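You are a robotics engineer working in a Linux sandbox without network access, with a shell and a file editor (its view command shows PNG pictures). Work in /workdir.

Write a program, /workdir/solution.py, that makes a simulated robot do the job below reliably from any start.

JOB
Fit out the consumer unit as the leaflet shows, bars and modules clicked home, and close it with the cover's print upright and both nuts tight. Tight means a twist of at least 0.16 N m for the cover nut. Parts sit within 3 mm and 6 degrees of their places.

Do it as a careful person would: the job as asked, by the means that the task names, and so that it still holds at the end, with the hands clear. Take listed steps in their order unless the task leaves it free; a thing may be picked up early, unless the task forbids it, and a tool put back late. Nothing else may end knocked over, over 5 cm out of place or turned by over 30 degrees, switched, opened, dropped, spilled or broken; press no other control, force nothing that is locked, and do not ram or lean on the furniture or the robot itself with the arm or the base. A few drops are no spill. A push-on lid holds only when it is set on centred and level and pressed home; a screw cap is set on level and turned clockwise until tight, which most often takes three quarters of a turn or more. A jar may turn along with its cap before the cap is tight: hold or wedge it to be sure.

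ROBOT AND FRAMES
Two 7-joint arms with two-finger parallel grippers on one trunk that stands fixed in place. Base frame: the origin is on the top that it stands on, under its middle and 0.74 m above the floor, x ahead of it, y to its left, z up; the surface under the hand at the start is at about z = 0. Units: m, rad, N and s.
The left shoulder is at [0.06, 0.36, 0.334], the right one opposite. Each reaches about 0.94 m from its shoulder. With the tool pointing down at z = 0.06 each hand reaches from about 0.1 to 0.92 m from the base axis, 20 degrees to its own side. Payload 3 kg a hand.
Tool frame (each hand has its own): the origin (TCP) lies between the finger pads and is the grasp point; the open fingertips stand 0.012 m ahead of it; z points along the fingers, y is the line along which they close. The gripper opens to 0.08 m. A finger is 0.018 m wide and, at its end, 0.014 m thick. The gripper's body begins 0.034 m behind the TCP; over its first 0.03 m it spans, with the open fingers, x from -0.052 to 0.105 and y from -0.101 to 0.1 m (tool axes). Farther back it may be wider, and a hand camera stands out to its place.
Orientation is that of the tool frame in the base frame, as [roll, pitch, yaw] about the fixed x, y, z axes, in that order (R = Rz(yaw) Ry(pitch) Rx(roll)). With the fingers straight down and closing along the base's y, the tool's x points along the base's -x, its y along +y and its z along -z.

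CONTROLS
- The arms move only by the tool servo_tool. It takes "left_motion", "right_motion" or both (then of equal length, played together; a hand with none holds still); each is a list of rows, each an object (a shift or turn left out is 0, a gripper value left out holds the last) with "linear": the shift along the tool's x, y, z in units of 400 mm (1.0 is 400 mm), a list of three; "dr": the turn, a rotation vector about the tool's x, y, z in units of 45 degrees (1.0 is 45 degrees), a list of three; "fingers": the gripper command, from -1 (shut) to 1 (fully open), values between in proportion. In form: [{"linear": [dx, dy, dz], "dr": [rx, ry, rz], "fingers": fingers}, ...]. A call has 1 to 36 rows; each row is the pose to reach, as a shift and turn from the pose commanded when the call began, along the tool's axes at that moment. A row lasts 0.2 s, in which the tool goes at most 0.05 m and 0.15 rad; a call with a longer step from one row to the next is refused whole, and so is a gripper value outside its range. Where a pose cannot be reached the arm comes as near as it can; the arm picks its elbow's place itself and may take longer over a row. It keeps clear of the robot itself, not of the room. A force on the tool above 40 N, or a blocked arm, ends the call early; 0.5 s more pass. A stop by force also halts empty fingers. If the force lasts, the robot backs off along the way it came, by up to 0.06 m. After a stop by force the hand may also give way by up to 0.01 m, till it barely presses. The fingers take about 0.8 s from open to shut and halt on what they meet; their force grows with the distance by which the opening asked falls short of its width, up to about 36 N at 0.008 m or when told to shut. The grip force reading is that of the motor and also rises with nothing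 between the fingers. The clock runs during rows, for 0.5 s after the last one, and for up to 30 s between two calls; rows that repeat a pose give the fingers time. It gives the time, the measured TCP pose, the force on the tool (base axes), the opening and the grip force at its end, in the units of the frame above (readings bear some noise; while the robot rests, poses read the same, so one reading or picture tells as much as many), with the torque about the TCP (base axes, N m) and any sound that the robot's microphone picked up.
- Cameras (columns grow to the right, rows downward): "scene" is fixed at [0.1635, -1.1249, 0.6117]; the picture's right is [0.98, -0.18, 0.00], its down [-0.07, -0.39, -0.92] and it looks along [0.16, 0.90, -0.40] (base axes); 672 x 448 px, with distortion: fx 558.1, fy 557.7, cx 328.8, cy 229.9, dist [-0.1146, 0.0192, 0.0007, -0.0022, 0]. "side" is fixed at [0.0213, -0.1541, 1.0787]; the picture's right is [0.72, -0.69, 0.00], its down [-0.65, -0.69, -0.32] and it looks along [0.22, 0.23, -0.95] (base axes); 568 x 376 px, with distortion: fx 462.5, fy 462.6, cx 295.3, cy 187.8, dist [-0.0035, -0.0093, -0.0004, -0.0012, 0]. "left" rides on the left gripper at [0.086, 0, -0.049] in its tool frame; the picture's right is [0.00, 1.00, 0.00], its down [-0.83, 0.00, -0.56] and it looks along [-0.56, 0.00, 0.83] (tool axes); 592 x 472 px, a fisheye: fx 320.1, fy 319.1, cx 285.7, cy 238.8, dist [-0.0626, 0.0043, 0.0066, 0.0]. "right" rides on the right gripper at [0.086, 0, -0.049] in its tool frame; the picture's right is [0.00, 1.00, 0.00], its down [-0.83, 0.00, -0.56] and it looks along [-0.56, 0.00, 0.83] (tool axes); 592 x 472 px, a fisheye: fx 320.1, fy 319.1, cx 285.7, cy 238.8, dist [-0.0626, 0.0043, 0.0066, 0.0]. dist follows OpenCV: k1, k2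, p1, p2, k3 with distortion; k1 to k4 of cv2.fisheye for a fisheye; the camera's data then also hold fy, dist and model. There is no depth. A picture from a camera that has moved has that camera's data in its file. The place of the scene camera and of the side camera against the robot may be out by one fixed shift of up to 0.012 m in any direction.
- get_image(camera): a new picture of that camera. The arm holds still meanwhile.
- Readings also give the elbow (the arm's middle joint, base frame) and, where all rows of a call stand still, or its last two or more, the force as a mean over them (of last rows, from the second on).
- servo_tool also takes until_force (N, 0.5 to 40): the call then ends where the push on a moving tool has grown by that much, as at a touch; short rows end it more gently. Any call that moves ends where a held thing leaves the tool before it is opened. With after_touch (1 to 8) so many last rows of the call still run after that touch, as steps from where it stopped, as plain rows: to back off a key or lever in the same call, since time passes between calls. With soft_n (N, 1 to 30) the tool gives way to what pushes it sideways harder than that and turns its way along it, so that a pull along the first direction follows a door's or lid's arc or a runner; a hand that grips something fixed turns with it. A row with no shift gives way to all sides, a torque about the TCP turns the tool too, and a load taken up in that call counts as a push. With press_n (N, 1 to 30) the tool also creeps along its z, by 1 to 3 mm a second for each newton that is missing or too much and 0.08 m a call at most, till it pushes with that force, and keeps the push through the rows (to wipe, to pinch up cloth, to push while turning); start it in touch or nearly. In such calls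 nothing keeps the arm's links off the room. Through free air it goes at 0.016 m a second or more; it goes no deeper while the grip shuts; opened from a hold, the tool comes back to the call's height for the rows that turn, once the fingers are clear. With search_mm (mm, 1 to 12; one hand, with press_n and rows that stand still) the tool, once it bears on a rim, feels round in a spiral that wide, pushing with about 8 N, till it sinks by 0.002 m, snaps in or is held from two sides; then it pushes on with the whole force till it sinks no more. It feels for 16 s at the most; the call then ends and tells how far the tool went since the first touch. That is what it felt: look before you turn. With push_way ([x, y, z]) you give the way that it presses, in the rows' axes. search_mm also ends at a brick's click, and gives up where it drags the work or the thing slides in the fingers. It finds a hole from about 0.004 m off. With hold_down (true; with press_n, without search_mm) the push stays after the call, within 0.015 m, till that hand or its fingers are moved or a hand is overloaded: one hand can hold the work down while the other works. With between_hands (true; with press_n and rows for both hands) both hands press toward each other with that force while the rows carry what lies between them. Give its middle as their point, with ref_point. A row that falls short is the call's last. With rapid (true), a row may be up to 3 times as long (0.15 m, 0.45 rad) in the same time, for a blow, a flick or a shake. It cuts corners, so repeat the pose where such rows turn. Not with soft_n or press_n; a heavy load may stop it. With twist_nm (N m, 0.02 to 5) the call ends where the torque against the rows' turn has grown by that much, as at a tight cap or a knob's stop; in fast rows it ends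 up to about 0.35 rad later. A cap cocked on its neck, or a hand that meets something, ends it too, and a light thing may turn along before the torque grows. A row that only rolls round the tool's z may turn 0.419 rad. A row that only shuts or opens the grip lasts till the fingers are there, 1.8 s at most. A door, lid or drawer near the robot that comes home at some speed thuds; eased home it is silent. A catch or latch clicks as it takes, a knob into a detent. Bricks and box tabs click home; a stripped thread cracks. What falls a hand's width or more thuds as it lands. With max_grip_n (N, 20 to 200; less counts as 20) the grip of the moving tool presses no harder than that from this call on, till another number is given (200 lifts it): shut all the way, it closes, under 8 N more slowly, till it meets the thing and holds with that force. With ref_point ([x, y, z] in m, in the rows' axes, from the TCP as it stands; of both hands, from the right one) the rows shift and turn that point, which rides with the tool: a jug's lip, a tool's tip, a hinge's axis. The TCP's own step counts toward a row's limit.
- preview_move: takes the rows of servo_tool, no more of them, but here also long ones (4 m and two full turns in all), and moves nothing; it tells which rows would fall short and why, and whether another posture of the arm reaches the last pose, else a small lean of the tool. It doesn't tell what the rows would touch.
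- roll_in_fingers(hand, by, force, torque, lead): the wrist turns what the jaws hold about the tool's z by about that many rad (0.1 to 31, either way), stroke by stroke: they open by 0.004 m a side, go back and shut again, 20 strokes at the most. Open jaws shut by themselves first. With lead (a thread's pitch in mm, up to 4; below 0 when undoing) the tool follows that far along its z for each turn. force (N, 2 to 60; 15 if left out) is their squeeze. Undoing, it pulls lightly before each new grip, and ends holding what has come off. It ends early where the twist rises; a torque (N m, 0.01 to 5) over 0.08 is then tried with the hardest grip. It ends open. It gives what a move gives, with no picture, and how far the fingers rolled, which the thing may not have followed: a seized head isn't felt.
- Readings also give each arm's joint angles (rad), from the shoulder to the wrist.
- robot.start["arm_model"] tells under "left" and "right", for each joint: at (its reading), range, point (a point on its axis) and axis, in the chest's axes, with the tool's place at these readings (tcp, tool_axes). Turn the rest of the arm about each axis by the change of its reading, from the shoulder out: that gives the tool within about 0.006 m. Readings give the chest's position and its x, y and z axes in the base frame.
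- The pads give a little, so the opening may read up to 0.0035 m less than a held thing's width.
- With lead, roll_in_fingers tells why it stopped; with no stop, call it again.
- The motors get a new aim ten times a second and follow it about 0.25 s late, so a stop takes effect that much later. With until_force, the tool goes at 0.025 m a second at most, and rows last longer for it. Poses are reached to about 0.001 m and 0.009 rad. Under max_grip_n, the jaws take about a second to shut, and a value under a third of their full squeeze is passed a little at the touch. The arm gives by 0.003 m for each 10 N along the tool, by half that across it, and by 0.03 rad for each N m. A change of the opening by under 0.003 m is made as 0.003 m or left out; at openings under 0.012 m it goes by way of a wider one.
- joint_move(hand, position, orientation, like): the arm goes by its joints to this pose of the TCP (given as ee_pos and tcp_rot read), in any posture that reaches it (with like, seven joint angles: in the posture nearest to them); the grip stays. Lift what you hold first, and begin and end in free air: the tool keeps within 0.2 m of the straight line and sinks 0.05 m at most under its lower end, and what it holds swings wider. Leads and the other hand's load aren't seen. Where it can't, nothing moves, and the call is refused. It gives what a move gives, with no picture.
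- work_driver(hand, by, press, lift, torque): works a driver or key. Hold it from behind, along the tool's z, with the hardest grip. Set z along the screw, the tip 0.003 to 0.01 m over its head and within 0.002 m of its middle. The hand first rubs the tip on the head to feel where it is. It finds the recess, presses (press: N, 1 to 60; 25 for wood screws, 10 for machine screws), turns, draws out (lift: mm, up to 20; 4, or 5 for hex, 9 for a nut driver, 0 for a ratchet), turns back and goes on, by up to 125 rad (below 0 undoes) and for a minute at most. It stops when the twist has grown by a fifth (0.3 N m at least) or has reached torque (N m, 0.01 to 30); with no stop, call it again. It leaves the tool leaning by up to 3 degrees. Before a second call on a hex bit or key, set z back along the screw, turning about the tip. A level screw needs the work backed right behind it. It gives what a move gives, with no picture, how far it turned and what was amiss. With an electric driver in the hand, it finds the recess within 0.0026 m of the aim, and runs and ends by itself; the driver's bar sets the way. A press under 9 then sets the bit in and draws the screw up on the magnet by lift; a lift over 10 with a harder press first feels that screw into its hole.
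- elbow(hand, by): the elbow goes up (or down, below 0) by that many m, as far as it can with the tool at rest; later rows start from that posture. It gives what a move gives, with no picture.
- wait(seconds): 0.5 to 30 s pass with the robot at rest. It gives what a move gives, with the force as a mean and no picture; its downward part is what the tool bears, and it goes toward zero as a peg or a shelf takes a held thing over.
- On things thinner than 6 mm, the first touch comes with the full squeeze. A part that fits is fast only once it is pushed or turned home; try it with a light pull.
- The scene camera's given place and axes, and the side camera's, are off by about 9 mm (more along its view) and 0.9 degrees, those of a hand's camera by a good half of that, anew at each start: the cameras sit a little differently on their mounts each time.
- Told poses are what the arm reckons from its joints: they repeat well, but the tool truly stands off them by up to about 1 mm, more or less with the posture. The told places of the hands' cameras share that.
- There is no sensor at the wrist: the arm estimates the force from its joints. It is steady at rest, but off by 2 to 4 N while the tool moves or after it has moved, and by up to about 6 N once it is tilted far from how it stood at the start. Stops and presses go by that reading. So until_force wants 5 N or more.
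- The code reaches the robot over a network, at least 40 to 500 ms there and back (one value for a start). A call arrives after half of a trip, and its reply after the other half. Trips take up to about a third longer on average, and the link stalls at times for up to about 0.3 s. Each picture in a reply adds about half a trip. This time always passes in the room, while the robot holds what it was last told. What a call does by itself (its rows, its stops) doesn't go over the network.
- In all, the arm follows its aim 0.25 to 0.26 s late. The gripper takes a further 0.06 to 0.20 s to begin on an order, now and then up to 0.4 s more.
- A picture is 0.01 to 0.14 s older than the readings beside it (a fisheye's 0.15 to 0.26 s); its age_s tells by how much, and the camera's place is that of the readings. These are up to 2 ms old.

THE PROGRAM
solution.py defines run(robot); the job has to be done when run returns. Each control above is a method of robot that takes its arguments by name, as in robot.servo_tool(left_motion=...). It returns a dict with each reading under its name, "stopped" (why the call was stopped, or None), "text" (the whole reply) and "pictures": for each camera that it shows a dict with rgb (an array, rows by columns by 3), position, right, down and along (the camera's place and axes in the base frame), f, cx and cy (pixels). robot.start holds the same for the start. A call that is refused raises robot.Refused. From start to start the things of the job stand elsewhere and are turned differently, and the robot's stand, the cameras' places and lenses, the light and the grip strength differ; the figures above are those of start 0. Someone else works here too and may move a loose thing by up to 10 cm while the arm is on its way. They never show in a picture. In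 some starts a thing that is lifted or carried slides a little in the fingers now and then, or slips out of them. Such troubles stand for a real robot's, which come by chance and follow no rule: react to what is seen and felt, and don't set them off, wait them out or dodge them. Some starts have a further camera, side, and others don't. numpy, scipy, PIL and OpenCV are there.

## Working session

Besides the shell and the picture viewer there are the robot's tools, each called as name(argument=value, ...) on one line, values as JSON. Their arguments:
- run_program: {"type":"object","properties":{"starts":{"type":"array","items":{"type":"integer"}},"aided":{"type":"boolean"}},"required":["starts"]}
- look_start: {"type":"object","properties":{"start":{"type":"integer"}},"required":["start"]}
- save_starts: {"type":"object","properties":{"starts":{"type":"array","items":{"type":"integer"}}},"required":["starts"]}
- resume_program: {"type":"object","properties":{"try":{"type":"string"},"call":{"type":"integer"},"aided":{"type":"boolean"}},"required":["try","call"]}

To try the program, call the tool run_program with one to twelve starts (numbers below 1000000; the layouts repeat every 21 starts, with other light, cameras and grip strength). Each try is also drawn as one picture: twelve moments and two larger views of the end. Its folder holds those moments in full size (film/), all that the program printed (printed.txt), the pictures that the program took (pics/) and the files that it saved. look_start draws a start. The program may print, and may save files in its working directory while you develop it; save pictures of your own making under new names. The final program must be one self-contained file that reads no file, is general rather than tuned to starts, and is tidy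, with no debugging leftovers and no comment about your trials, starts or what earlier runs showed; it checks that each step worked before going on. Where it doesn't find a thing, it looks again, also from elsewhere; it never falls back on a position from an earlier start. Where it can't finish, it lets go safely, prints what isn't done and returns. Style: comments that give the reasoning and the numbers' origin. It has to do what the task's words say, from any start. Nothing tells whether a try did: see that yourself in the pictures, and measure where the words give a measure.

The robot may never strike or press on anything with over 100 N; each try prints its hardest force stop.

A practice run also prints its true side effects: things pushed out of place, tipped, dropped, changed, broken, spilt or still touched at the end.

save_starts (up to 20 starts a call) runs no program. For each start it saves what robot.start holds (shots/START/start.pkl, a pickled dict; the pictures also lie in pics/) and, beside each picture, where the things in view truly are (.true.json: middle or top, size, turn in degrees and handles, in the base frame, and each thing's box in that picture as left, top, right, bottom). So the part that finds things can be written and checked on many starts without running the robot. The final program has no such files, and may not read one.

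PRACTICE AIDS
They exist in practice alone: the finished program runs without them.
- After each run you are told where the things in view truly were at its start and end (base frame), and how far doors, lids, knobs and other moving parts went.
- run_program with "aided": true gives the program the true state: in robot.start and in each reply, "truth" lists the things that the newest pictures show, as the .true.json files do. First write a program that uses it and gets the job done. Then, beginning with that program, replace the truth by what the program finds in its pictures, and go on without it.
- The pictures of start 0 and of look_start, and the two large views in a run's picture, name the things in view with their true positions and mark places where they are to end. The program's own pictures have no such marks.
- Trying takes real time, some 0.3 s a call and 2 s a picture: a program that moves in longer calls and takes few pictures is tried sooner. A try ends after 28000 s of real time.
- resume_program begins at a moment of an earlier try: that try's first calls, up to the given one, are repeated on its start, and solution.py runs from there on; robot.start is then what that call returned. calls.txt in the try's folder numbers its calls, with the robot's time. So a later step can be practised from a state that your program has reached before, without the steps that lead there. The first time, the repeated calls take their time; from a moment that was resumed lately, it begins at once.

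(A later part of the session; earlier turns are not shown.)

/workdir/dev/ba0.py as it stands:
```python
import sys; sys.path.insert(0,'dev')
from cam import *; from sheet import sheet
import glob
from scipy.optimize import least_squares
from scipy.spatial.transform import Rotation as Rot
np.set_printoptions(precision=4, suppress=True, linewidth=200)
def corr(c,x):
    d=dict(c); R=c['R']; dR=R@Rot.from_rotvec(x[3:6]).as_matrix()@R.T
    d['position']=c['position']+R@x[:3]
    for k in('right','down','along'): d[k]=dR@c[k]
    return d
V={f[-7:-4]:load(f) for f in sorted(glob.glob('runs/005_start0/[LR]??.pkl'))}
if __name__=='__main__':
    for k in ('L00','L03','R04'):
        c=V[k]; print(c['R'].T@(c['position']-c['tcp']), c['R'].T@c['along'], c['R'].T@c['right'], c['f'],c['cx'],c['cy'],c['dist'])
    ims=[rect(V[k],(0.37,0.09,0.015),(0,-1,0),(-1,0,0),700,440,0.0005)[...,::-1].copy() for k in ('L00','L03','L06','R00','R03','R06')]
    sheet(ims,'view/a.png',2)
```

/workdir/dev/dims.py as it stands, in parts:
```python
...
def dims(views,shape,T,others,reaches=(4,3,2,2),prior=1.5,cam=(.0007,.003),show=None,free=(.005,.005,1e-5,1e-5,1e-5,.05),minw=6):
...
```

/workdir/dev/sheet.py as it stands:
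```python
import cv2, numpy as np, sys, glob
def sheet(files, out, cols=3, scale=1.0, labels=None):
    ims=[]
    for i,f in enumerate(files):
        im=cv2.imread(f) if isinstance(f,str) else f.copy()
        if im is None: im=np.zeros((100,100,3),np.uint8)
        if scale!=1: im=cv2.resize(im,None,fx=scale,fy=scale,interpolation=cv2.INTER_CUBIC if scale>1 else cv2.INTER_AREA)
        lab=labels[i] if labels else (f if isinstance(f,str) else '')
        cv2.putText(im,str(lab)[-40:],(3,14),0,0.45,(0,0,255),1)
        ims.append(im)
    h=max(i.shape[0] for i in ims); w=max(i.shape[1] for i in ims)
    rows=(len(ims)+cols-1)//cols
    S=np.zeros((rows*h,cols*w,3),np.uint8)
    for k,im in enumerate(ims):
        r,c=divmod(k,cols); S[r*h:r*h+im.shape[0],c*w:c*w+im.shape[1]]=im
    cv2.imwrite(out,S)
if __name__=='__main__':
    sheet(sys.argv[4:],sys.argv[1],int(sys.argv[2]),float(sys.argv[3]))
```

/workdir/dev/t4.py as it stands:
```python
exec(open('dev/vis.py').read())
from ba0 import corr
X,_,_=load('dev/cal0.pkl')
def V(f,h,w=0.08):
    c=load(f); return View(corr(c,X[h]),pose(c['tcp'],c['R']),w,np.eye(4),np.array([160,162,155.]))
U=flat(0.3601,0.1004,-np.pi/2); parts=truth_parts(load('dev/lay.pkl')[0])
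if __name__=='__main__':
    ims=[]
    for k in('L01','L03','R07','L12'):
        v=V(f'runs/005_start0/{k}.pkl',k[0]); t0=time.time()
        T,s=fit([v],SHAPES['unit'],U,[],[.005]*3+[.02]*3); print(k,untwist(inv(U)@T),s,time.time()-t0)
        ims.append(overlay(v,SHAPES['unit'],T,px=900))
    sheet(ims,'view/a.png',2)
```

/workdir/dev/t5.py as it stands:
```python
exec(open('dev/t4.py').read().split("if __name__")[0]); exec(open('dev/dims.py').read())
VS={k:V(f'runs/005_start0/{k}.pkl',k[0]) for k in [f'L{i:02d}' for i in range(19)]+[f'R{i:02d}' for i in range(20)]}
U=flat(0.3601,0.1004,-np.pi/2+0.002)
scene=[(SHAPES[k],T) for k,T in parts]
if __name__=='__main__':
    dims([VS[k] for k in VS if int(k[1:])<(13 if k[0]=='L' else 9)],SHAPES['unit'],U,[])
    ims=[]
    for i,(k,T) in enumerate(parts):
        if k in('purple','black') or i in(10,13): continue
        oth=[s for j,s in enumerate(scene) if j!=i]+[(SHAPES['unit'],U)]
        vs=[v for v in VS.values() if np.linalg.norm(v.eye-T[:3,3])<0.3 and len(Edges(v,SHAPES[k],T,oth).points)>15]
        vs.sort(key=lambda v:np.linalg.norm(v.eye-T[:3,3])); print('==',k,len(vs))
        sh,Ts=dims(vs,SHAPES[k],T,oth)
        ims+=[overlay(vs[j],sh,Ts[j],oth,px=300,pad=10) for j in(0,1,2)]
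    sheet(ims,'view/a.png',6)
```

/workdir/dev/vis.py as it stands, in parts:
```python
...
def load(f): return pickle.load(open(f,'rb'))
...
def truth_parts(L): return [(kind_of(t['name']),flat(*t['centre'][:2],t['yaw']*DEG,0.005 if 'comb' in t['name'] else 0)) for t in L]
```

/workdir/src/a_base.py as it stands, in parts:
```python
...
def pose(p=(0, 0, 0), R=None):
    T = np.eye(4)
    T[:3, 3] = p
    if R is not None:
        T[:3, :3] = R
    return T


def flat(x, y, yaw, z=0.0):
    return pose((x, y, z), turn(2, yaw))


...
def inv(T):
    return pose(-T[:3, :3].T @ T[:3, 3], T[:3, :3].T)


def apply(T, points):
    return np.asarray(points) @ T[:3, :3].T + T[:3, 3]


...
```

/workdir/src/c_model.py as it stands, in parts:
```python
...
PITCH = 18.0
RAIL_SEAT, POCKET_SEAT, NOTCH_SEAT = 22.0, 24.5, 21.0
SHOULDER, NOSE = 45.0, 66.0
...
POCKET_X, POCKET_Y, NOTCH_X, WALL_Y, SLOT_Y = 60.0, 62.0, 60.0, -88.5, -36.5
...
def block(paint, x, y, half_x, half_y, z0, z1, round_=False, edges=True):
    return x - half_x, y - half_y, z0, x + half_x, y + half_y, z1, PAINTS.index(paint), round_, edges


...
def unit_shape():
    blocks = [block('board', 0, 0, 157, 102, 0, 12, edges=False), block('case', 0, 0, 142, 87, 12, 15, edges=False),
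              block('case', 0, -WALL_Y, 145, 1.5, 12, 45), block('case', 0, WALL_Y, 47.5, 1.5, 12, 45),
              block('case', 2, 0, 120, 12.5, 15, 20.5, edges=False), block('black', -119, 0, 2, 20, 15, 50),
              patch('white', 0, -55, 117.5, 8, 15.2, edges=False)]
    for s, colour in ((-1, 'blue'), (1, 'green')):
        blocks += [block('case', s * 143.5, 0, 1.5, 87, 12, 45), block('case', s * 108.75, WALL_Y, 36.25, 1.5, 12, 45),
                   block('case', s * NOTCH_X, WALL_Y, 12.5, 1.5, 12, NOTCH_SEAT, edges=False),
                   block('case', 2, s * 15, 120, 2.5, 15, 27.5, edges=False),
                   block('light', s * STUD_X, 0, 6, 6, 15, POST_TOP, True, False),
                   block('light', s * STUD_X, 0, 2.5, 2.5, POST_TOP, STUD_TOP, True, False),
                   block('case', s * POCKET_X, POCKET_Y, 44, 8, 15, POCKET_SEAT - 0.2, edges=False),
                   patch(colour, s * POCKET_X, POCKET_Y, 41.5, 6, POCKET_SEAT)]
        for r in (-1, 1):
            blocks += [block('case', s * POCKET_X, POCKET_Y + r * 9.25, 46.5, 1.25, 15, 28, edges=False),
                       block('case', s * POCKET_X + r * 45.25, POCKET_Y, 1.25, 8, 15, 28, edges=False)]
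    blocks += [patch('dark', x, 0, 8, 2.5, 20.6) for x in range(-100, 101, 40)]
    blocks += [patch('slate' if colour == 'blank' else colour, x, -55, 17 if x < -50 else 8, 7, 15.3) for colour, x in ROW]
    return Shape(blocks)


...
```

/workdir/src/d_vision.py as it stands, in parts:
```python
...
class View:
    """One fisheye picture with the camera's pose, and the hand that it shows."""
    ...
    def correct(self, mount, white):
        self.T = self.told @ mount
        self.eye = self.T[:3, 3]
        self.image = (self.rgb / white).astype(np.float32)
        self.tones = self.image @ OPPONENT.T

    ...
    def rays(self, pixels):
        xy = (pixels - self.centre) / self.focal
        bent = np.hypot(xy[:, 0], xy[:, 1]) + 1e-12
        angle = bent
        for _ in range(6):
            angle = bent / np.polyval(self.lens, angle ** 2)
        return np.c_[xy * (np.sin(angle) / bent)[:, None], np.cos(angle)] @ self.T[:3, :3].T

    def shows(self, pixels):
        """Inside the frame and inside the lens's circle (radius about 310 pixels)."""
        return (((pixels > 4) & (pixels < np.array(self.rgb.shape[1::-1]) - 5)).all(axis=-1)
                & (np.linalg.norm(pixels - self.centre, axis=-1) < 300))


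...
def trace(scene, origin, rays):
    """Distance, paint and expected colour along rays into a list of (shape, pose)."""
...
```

View /workdir/view/a.png

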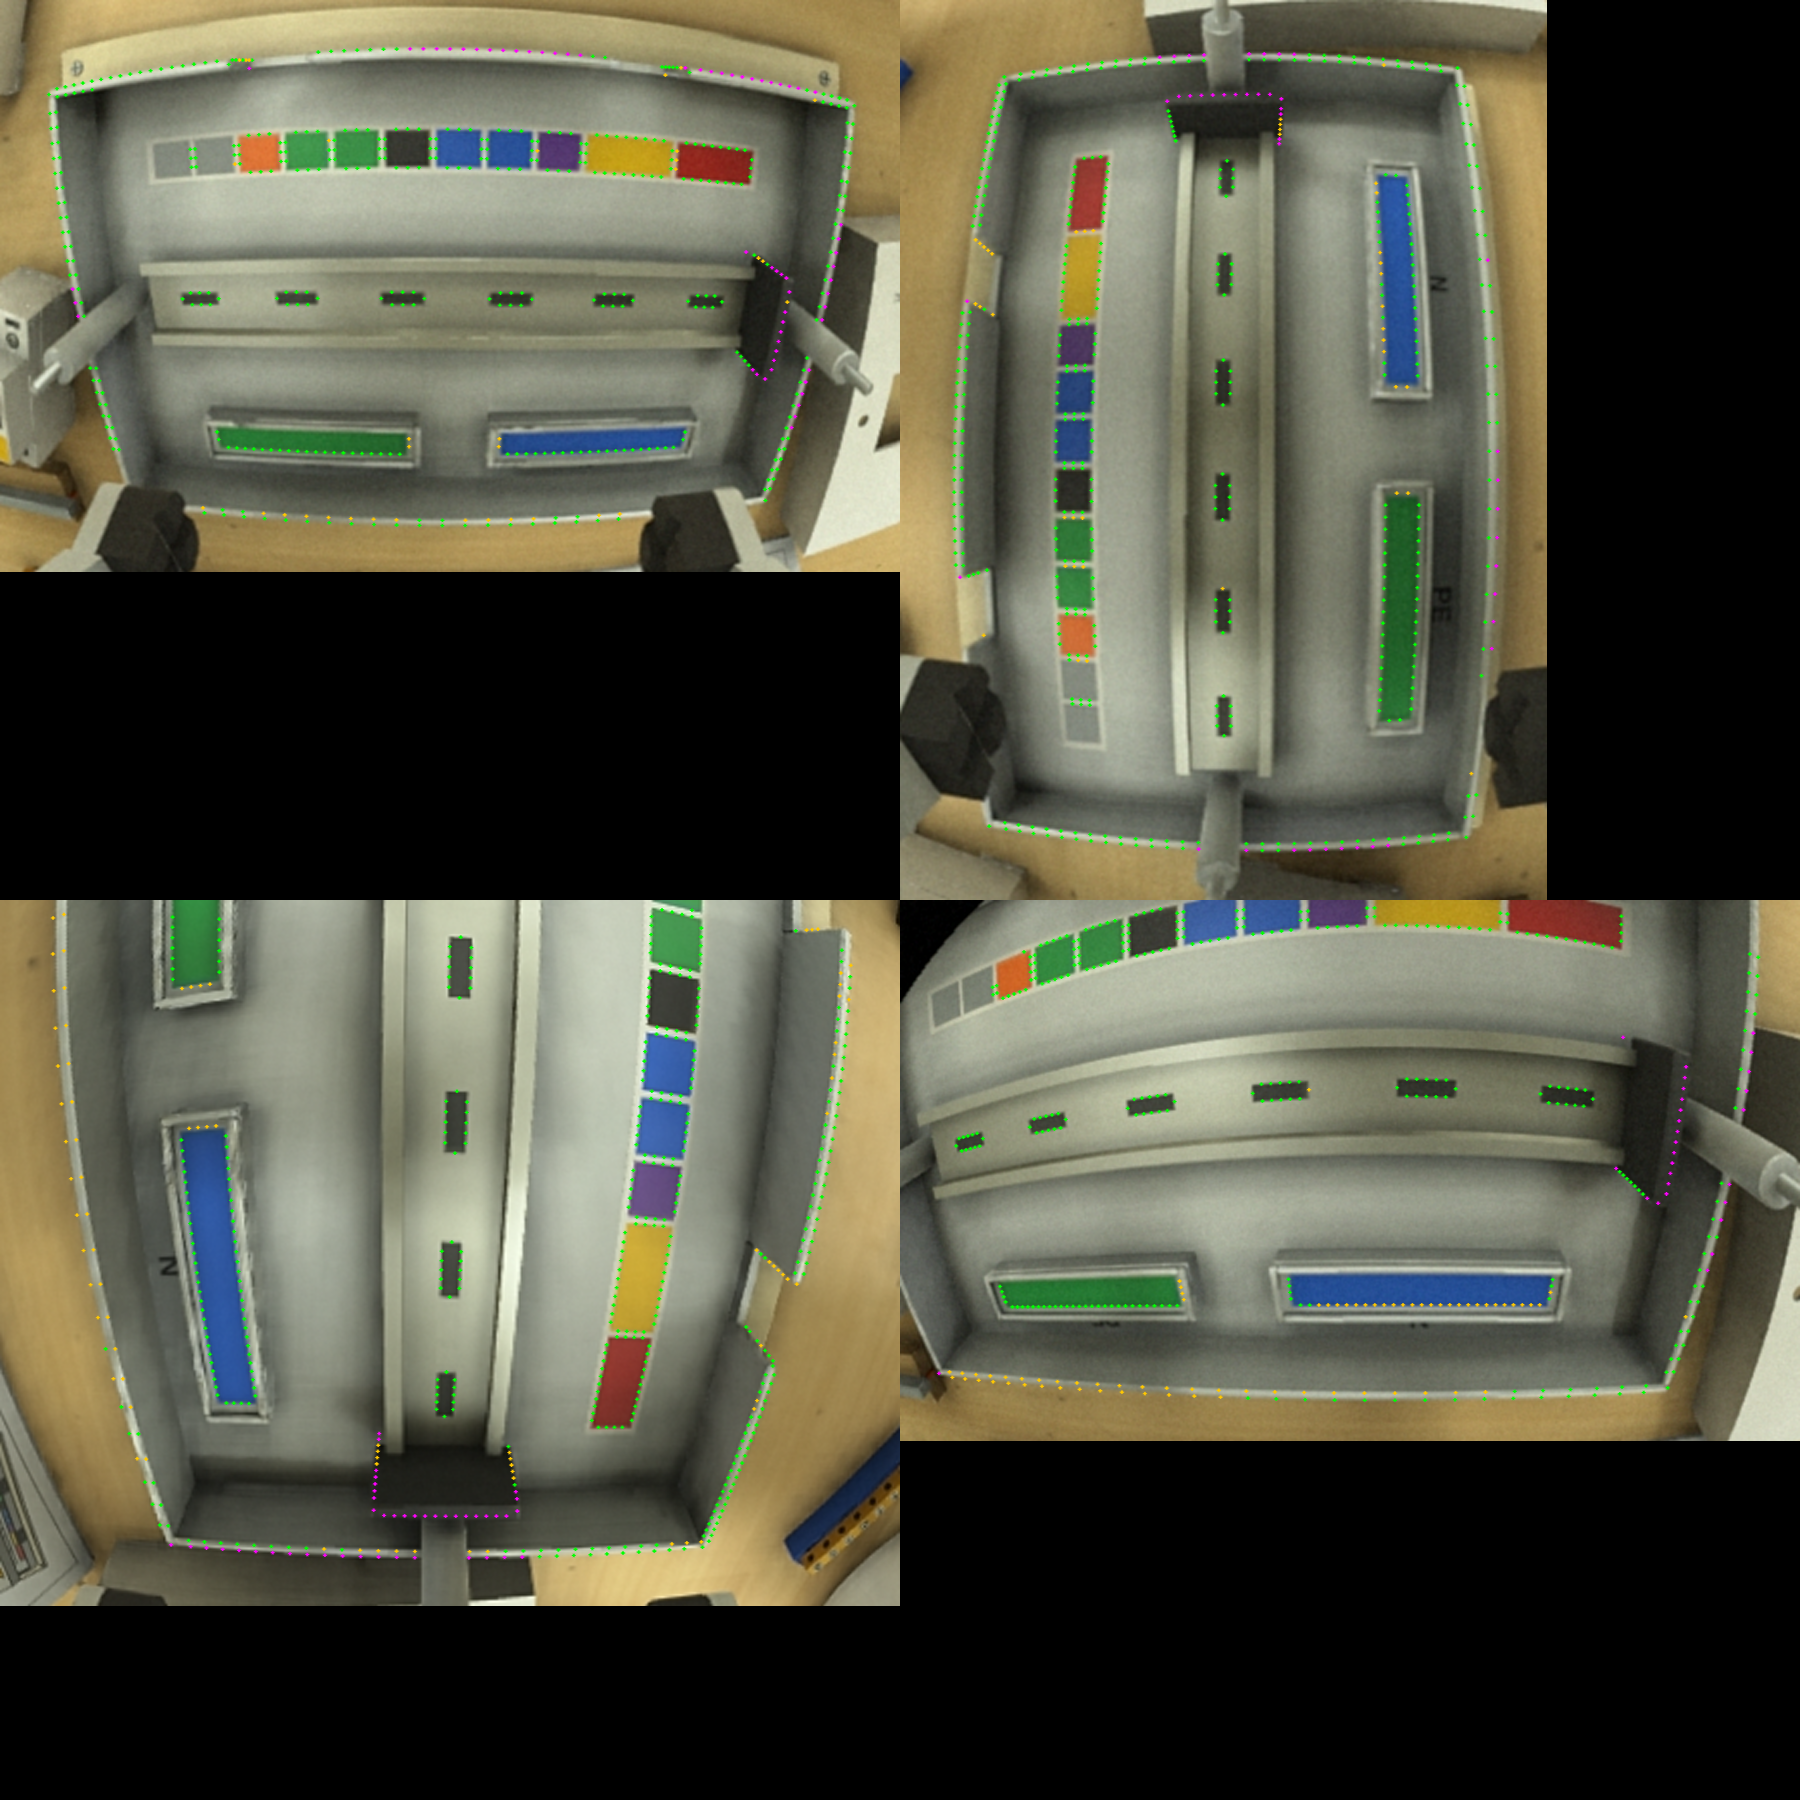

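```bash
cd /workdir; python3 - <<'E'
s=open('src/c_model.py').read()
s=s.replace("block('case', 0, WALL_Y, 47.5, 1.5, 12, 45)","block('case', 0, WALL_Y, 47, 1.5, 12, 45)").replace("s * 108.75, WALL_Y, 36.25","s * 109, WALL_Y, 36").replace("WALL_Y, 12.5, 1.5","WALL_Y, 13, 1.5")
s=s.replace("block('black', -119, 0, 2, 20, 15, 50)","block('black', -119.5, 0, 2, 21, 15, 49, edges=False)").replace("POCKET_Y, 41.5, 6, POCKET_SEAT)","POCKET_Y, 41, 6, POCKET_SEAT + 0.1)").replace("22.0, 24.5, 21.0","22.0, 25.0, 21.0").replace("POCKET_SEAT - 0.2","POCKET_SEAT")
open('src/c_model.py','w').write(s)
s=open('dev/t5.py').read()
s=s.replace("    dims([VS[k]","    #dims([VS[k]").replace("for j in(0,1,2)]","for j in range(min(3,len(vs)))]").replace(">15]",">8]").replace("<0.3 and","<0.33 and")
open('dev/t5.py','w').write(s)
E
python3 dev/t5.py
```

```text
== inlet 7
pose [-0.0005 -0.0002  0.      0.      0.      0.0006] median resid 0.09
0 black x:-15.2..15.2 y:?..? z:?..23.8
1 black x:-15.2..15.1 y:?..? z:0.5..?
2 black x:?..? y:?..? z:?..?
== inlet 14
pose [-0.0006 -0.      0.     -0.      0.      0.005 ] median resid 0.1
0 black x:-15.0..15.1 y:-6.8..? z:0.6..23.8
1 black x:-15.1..15.1 y:2.2..6.7 z:0.9..24.1
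2 black x:?..? y:?..? z:?..?
== comb 11
pose [ 0.0001 -0.0011 -0.      0.     -0.      0.0003] median resid 0.13
0 slate x:-61.9..61.5 y:-3.5..4.6 z:10.6..20.3
1 brass x:?..? y:?..? z:?..?
2 brass x:?..? y:?..? z:?..?
3 brass x:?..? y:?..? z:?..?
4 brass x:?..? y:?..? z:?..?
5 brass x:?..? y:?..? z:?..?
6 brass x:?..? y:?..? z:?..?
7 brass x:?..? y:?..? z:?..?
== cover 7
pose [-0.0003 -0.0003  0.     -0.     -0.      0.0086] median resid 0.09
1 white x:-145.5..145.6 y:-90.4..-23.1 z:?..37.8
2 white x:-145.6..-118.2 y:?..? z:?..37.4
6 black x:?..? y:?..? z:?..37.6
7 white x:-145.5..145.6 y:23.2..90.4 z:34.3..37.8
8 white x:118.2..145.6 y:?..? z:?..37.5
12 black x:?..? y:?..? z:?..37.6
== neutral 5
pose [ 0.0002  0.0004 -0.      0.      0.     -0.0049] median resid 0.17
0 blue x:?..? y:?..? z:0.8..?
1 brass x:?..? y:?..? z:14.1..20.6
== earth 5
pose [ 0.0005 -0.0007  0.     -0.      0.      0.004 ] median resid 0.2
0 green x:-43.0..? y:?..7.1 z:0.8..?
1 brass x:-39.8..? y:-4.6..3.9 z:13.9..21.3
== red 10
pose [-0.0003 -0.      0.     -0.      0.     -0.0004] median resid 0.12
0 light x:-17.7..17.7 y:-40.9..40.8 z:?..44.7
1 light x:-17.8..17.7 y:-22.5..22.6 z:45.1..66.1
4 black x:-13.2..-4.8 y:-38.1..-34.6 z:?..44.8
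5 black x:4.7..13.2 y:-38.2..-34.6 z:?..44.9
6 dark x:?..? y:?..? z:?..45.1
7 dark x:?..? y:?..? z:?..45.1
8 dark x:?..? y:?..? z:?..45.1
9 dark x:?..? y:?..? z:?..45.1
10 red x:-16.9..16.9 y:6.1..20.9 z:?..67.1
11 dark x:-15.2..15.2 y:?..2.1 z:?..67.1
== yellow 22
pose [ 0.0003 -0.0004 -0.     -0.     -0.      0.0018] median resid 0.12
0 light x:-17.8..17.8 y:-41.0..41.0 z:?..44.1
1 light x:-17.9..17.9 y:-22.6..22.6 z:44.8..65.6
4 black x:-13.2..-4.7 y:-38.2..-34.7 z:?..44.3
5 black x:4.8..13.3 y:-38.2..-34.7 z:?..44.3
6 dark x:?..? y:?..? z:?..44.5
7 dark x:?..? y:?..? z:?..44.5
8 dark x:?..? y:?..? z:?..44.5
9 dark x:?..? y:?..? z:?..44.6
10 yellow x:-17.0..16.9 y:6.1..20.9 z:?..66.7
11 dark x:-15.3..15.3 y:-15.9..2.0 z:?..66.6
== blue 9
pose [-0.0007  0.0003 -0.      0.     -0.     -0.005 ] median resid 0.12
0 light x:-8.7..8.8 y:-40.8..41.0 z:?..44.4
1 light x:-8.5..8.5 y:-22.4..22.2 z:44.4..65.7
4 black x:?..? y:?..? z:?..?
5 dark x:?..? y:?..? z:?..44.8
6 dark x:?..? y:?..? z:?..44.7
7 blue x:-8.2..8.1 y:6.1..21.0 z:?..67.0
8 dark x:-6.3..6.1 y:?..? z:?..66.9
== green 4
pose [-0.0004 -0.0001  0.     -0.      0.      0.0054] median resid 0.1
0 light x:-8.7..8.6 y:-41.1..40.8 z:?..44.5
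1 light x:-8.8..9.2 y:-22.2..22.8 z:45.1..66.4
4 black x:?..? y:?..? z:?..?
5 dark x:?..? y:?..? z:?..44.9
6 dark x:?..? y:?..? z:?..?
7 green x:-8.2..8.1 y:5.9..21.0 z:?..66.9
8 dark x:-6.5..6.2 y:?..1.9 z:?..66.9
== orange 13
pose [ 0.0004  0.0004 -0.     -0.      0.      0.0017] median resid 0.16
0 light x:-8.8..8.9 y:-41.0..40.9 z:?..44.4
1 light x:-8.8..8.9 y:-22.6..22.6 z:44.7..66.1
4 black x:-4.1..4.3 y:-38.2..-34.8 z:?..44.6
5 dark x:?..? y:?..? z:?..44.7
6 dark x:?..? y:?..? z:?..44.8
7 orange x:-8.2..7.9 y:6.1..21.0 z:?..66.9
8 orange x:?..? y:?..? z:?..69.8
== blank 10
pose [-0.0004 -0.0002 -0.      0.      0.      0.0108] median resid 0.15
0 light x:-8.7..8.7 y:-40.8..40.6 z:?..44.8
1 light x:-8.8..8.8 y:-22.4..22.2 z:44.9..66.3
4 black x:-4.3..4.2 y:-38.1..-34.6 z:?..44.9
```

View /workdir/view/a.png

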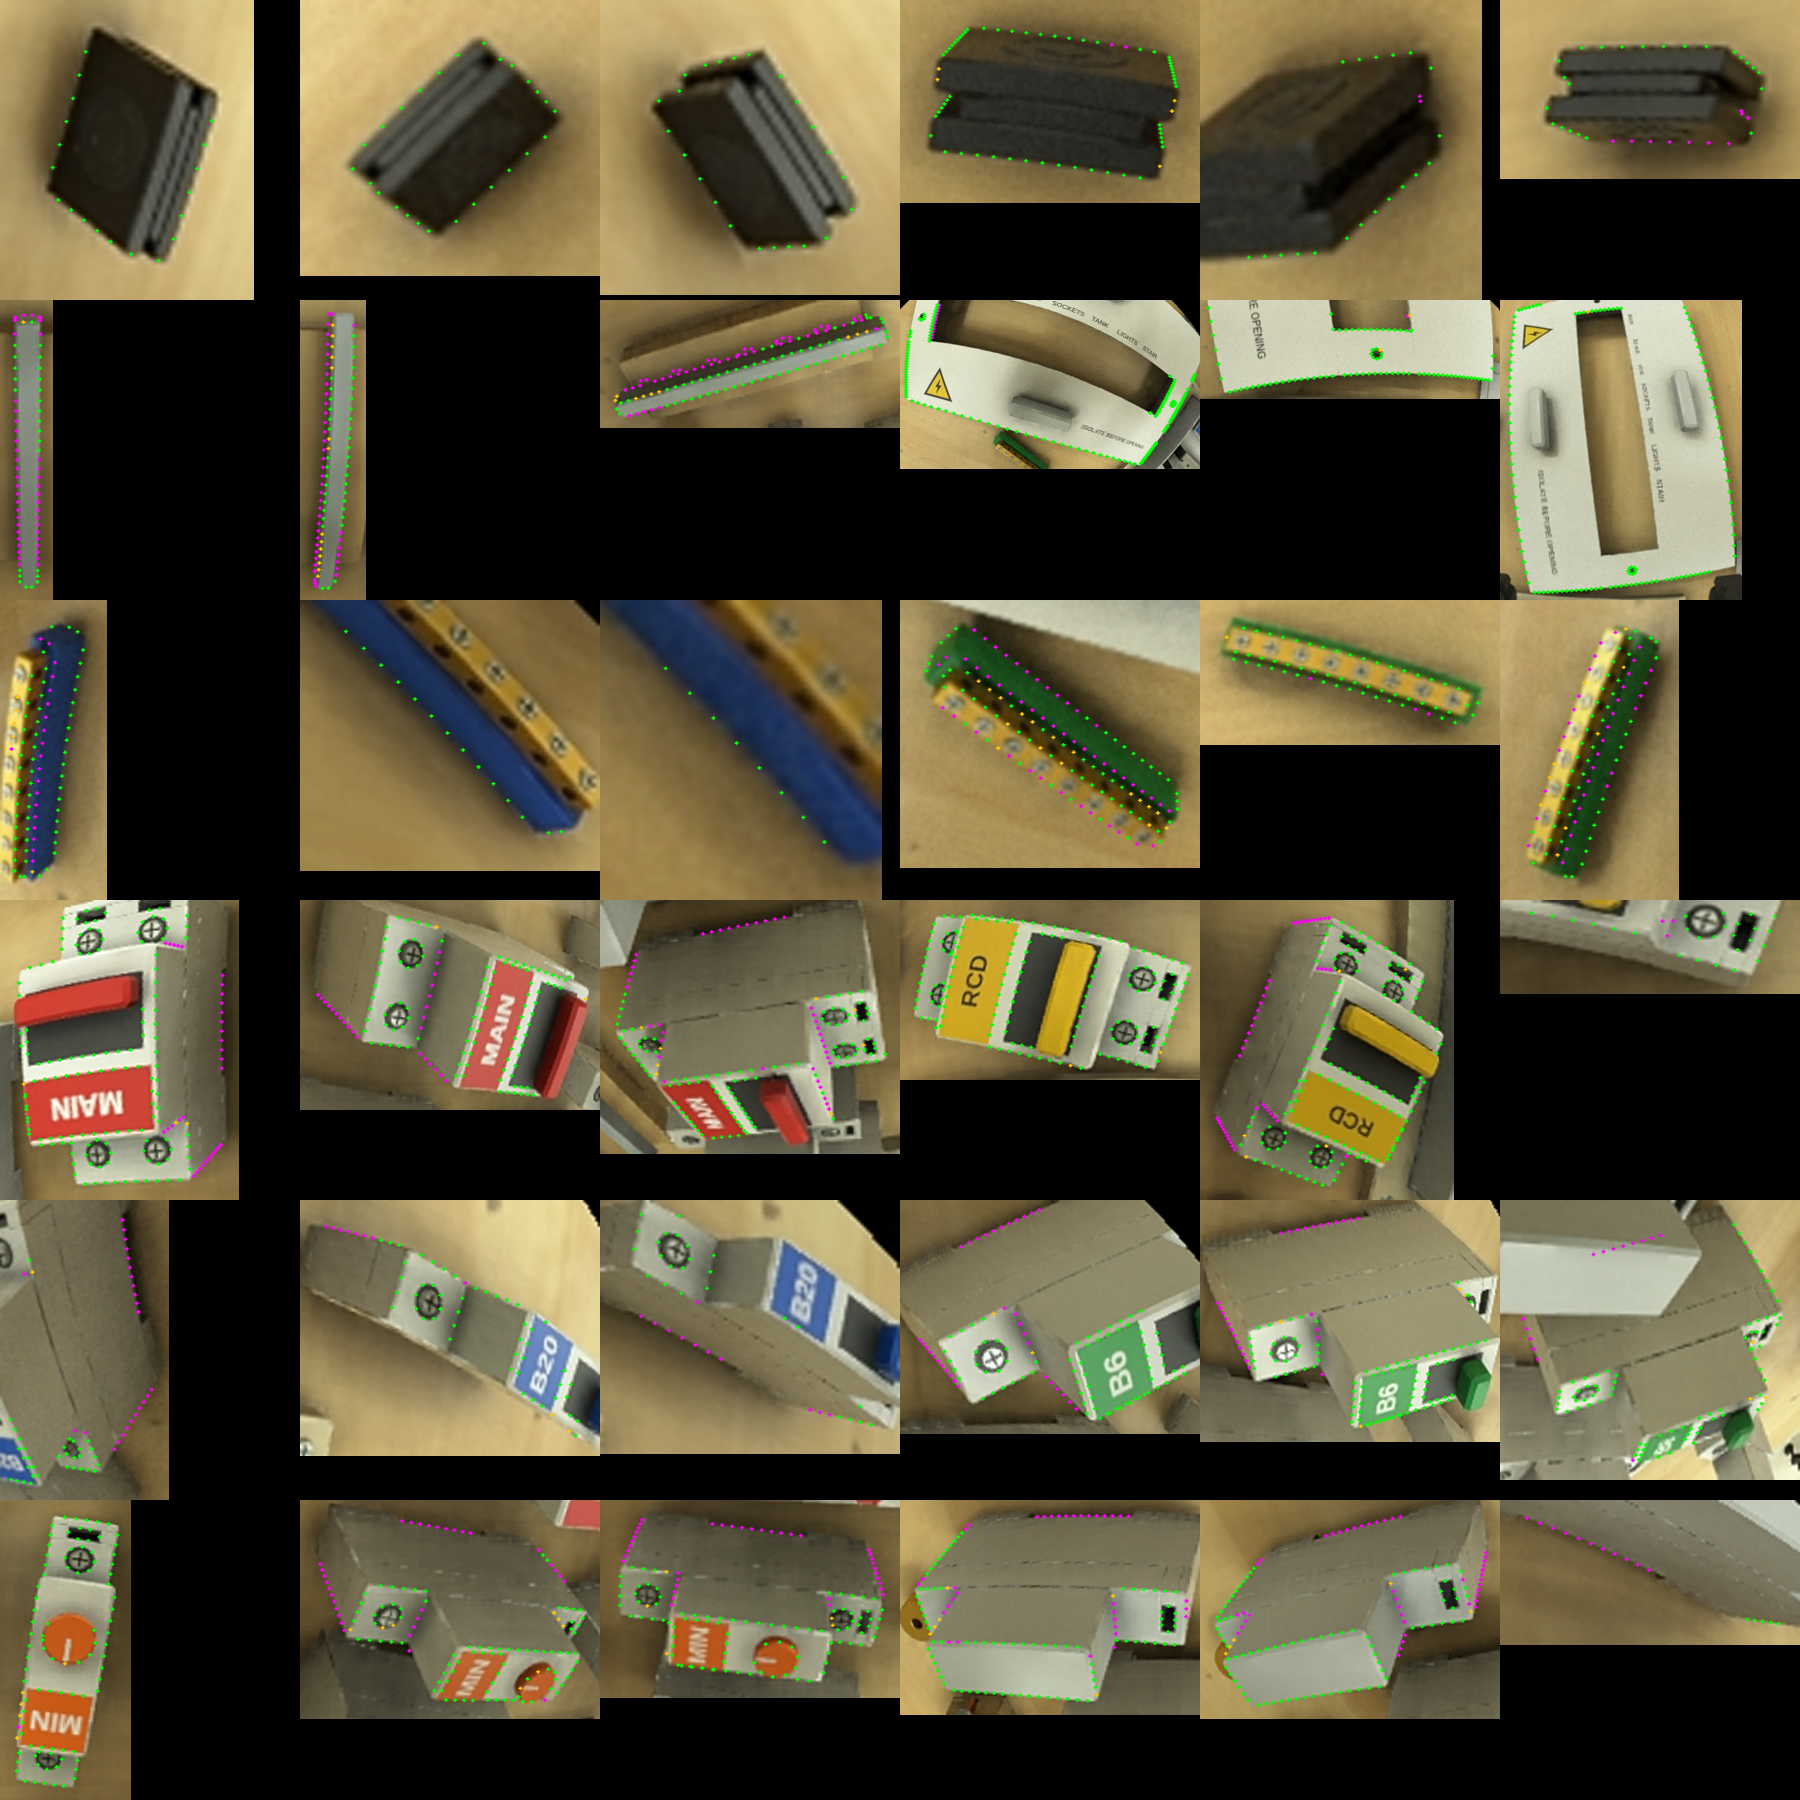

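```bash
cd /workdir; cat > dev/t6.py <<'E'
exec(open('dev/t5.py').read().split("if __name__")[0])
import collections
sc=[(SHAPES['unit'],U)]+scene; D=collections.defaultdict(list)
for k,v in VS.items():
    if k not in('L00','L03','L13','L14','R00','R03','R09','R10','R13','R15','R19'): continue
    v.correct(np.eye(4),1.0)
    u,w=np.meshgrid(np.arange(0,592,2),np.arange(0,472,2)); px=np.c_[u.ravel(),w.ravel()].astype(float); rays=v.rays(px)
    d,p,c=trace(sc+[v.hand,(TABLE,np.eye(4))],v.eye,rays); P=v.eye+rays*np.minimum(d,5)[:,None]
    top=(abs(c.sum(1)-COLOURS[p].sum(1))<1e-4); inunit=(abs(apply(inv(U),P)[:,:2])<[.16,.105]).all(1)
    lab=(p*4+top*2+inunit).reshape(u.shape).astype(np.uint8); ok=(cv2.erode(lab,np.ones((2,2)))==cv2.dilate(lab,np.ones((2,2))))&v.shows(px).reshape(u.shape)&(P[:,0]<0.52).reshape(u.shape)&(P[:,0]>0.14).reshape(u.shape)
    im=v.rgb[::2,::2]
    for l in np.unique(lab[ok]):
        m=ok&(lab==l)
        if m.sum()>6: D[(PAINTS[l//4],'top' if l&2 else 'side','unit' if l&1 else 'out',k[0])].append(np.median(im[m],0))
    print(k,D[('wood','top','out',k[0])][-1],end='; ')
print()
ref={h:np.median(D[('case','top','unit',h)],0) for h in'LR'}; print(ref)
for key in sorted(set(k[:3] for k in D)):
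    if key[0]!='hidden': print(*key,*[(np.median(D[key+(h,)],0)/ref[h]).round(2) for h in'LR' if key+(h,) in D])
E
python3 dev/t6.py
```

```text
Traceback (most recent call last):
  File "/workdir/dev/t6.py", line 1, in <module>
    exec(open('dev/t5.py').read().split("if __name__")[0])
    ~~~~^^^^^^^^^^^^^^^^^^^^^^^^^^^^^^^^^^^^^^^^^^^^^^^^^^
  File "<string>", line 1
    exec(open('dev/t4.py').read().split("
                                        ^
SyntaxError: unterminated string literal (detected at line 1)
```

```bash
cd /workdir; cat > dev/v0.py <<'E'
exec(open('dev/vis.py').read()); exec(open('dev/dims.py').read())
from ba0 import corr
X,_,_=load('dev/cal0.pkl')
def V(f,h,w=0.08):
    c=load(f); return View(corr(c,X[h]),pose(c['tcp'],c['R']),w,np.eye(4),np.array([150,150,142.]))
parts=truth_parts(load('dev/lay.pkl')[0])
VS={k:V(f'runs/005_start0/{k}.pkl',k[0]) for k in [f'L{i:02d}' for i in range(19)]+[f'R{i:02d}' for i in range(20)]}
U=flat(0.3602,0.1003,-np.pi/2+0.0016)
scene=[(SHAPES[k],T) for k,T in parts]
E
sed -i '1s#.*#exec(open("dev/v0.py").read())#' dev/t6.py; python3 dev/t6.py
```

```text
L00 [177. 152.  93.]; L03 [164. 140.  85.]; L13 [194. 166. 103.]; L14 [211. 181. 114.]; R00 [156. 135.  84.]; R03 [158. 136.  84.]; R09 [153. 133.  83.]; R10 [138. 118.  72.]; R13 [146. 126.  76.]; R15 [134. 113.  69.]; R19 [180. 162. 107.]; 
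{'L': array([149.5, 153.5, 135. ], dtype=float32), 'R': array([156., 160., 141.], dtype=float32)}
black side out [0.25 0.21 0.15] [0.16 0.15 0.11]
black side unit [0.19 0.19 0.17] [0.21 0.21 0.2 ]
black top out [0.43 0.39 0.38] [0.42 0.42 0.4 ]
black top unit [0.44 0.44 0.42] [0.42 0.41 0.42]
blue side out [0.2  0.29 0.51] [0.18 0.28 0.6 ]
blue top out [0.52 0.76 1.44] [0.57 0.74 1.19]
blue top unit [0.3  0.57 1.16] [0.37 0.62 1.23]
board side unit [1.01 0.94 0.78] [0.89 0.82 0.67]
board top unit [1.08 1.   0.84] [0.83 0.78 0.66]
brass side out [0.48 0.38 0.28] [0.55 0.37 0.13]
brass top out [1.18 0.98 0.56] [0.85 0.67 0.36]
case side unit [0.67 0.66 0.64] [0.59 0.59 0.58]
case top unit [1. 1. 1.] [1. 1. 1.]
dark top out [0.4  0.4  0.39] [0.45 0.44 0.45]
dark top unit [0.44 0.44 0.41] [0.46 0.47 0.46]
green side out [0.34 0.5  0.26] [0.18 0.45 0.21]
green top out [0.7  0.89 0.54] [0.46 0.88 0.57]
green top unit [0.33 0.84 0.43] [0.33 0.89 0.48]
light side out [0.87 0.86 0.82] [0.74 0.69 0.61]
light side unit [0.76 0.75 0.72] [0.76 0.75 0.71]
light top out [1.3  1.29 1.28] [1.06 1.04 1.04]
light top unit [0.94 0.94 0.94] [0.83 0.84 0.85]
orange side out [0.85 0.36 0.13]
orange top out [1.52 0.85 0.52] [1.29 0.63 0.36]
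orange top unit [1.45 0.78 0.46] [1.41 0.71 0.36]
purple side out [0.29 0.21 0.42]
purple top out [0.85 0.68 1.16]
purple top unit [0.59 0.41 0.82] [0.6  0.45 0.85]
red side out [0.6  0.2  0.17]
red top out [1.23 0.41 0.37]
red top unit [1.08 0.39 0.37] [0.85 0.31 0.3 ]
slate side out [0.64 0.63 0.57] [0.56 0.56 0.51]
slate top out [1.04 1.05 1.07] [0.89 0.91 0.91]
slate top unit [0.95 0.96 1.  ] [0.87 0.88 0.91]
white side out [0.55 0.51 0.45] [0.62 0.59 0.52]
white top out [1.51 1.49 1.5 ] [1.41 1.4  1.44]
white top unit [0.94 1.04 0.96] [0.98 1.17 1.05]
wood top out [1.24 1.04 0.73] [0.98 0.83 0.59]
wood top unit [0.78 0.69 0.54]
yellow side out [0.84 0.66 0.16]
yellow top out [1.48 1.22 0.25] [1.19 0.95 0.24]
yellow top unit [1.38 1.11 0.3 ] [1.25 1.01 0.3 ]
```

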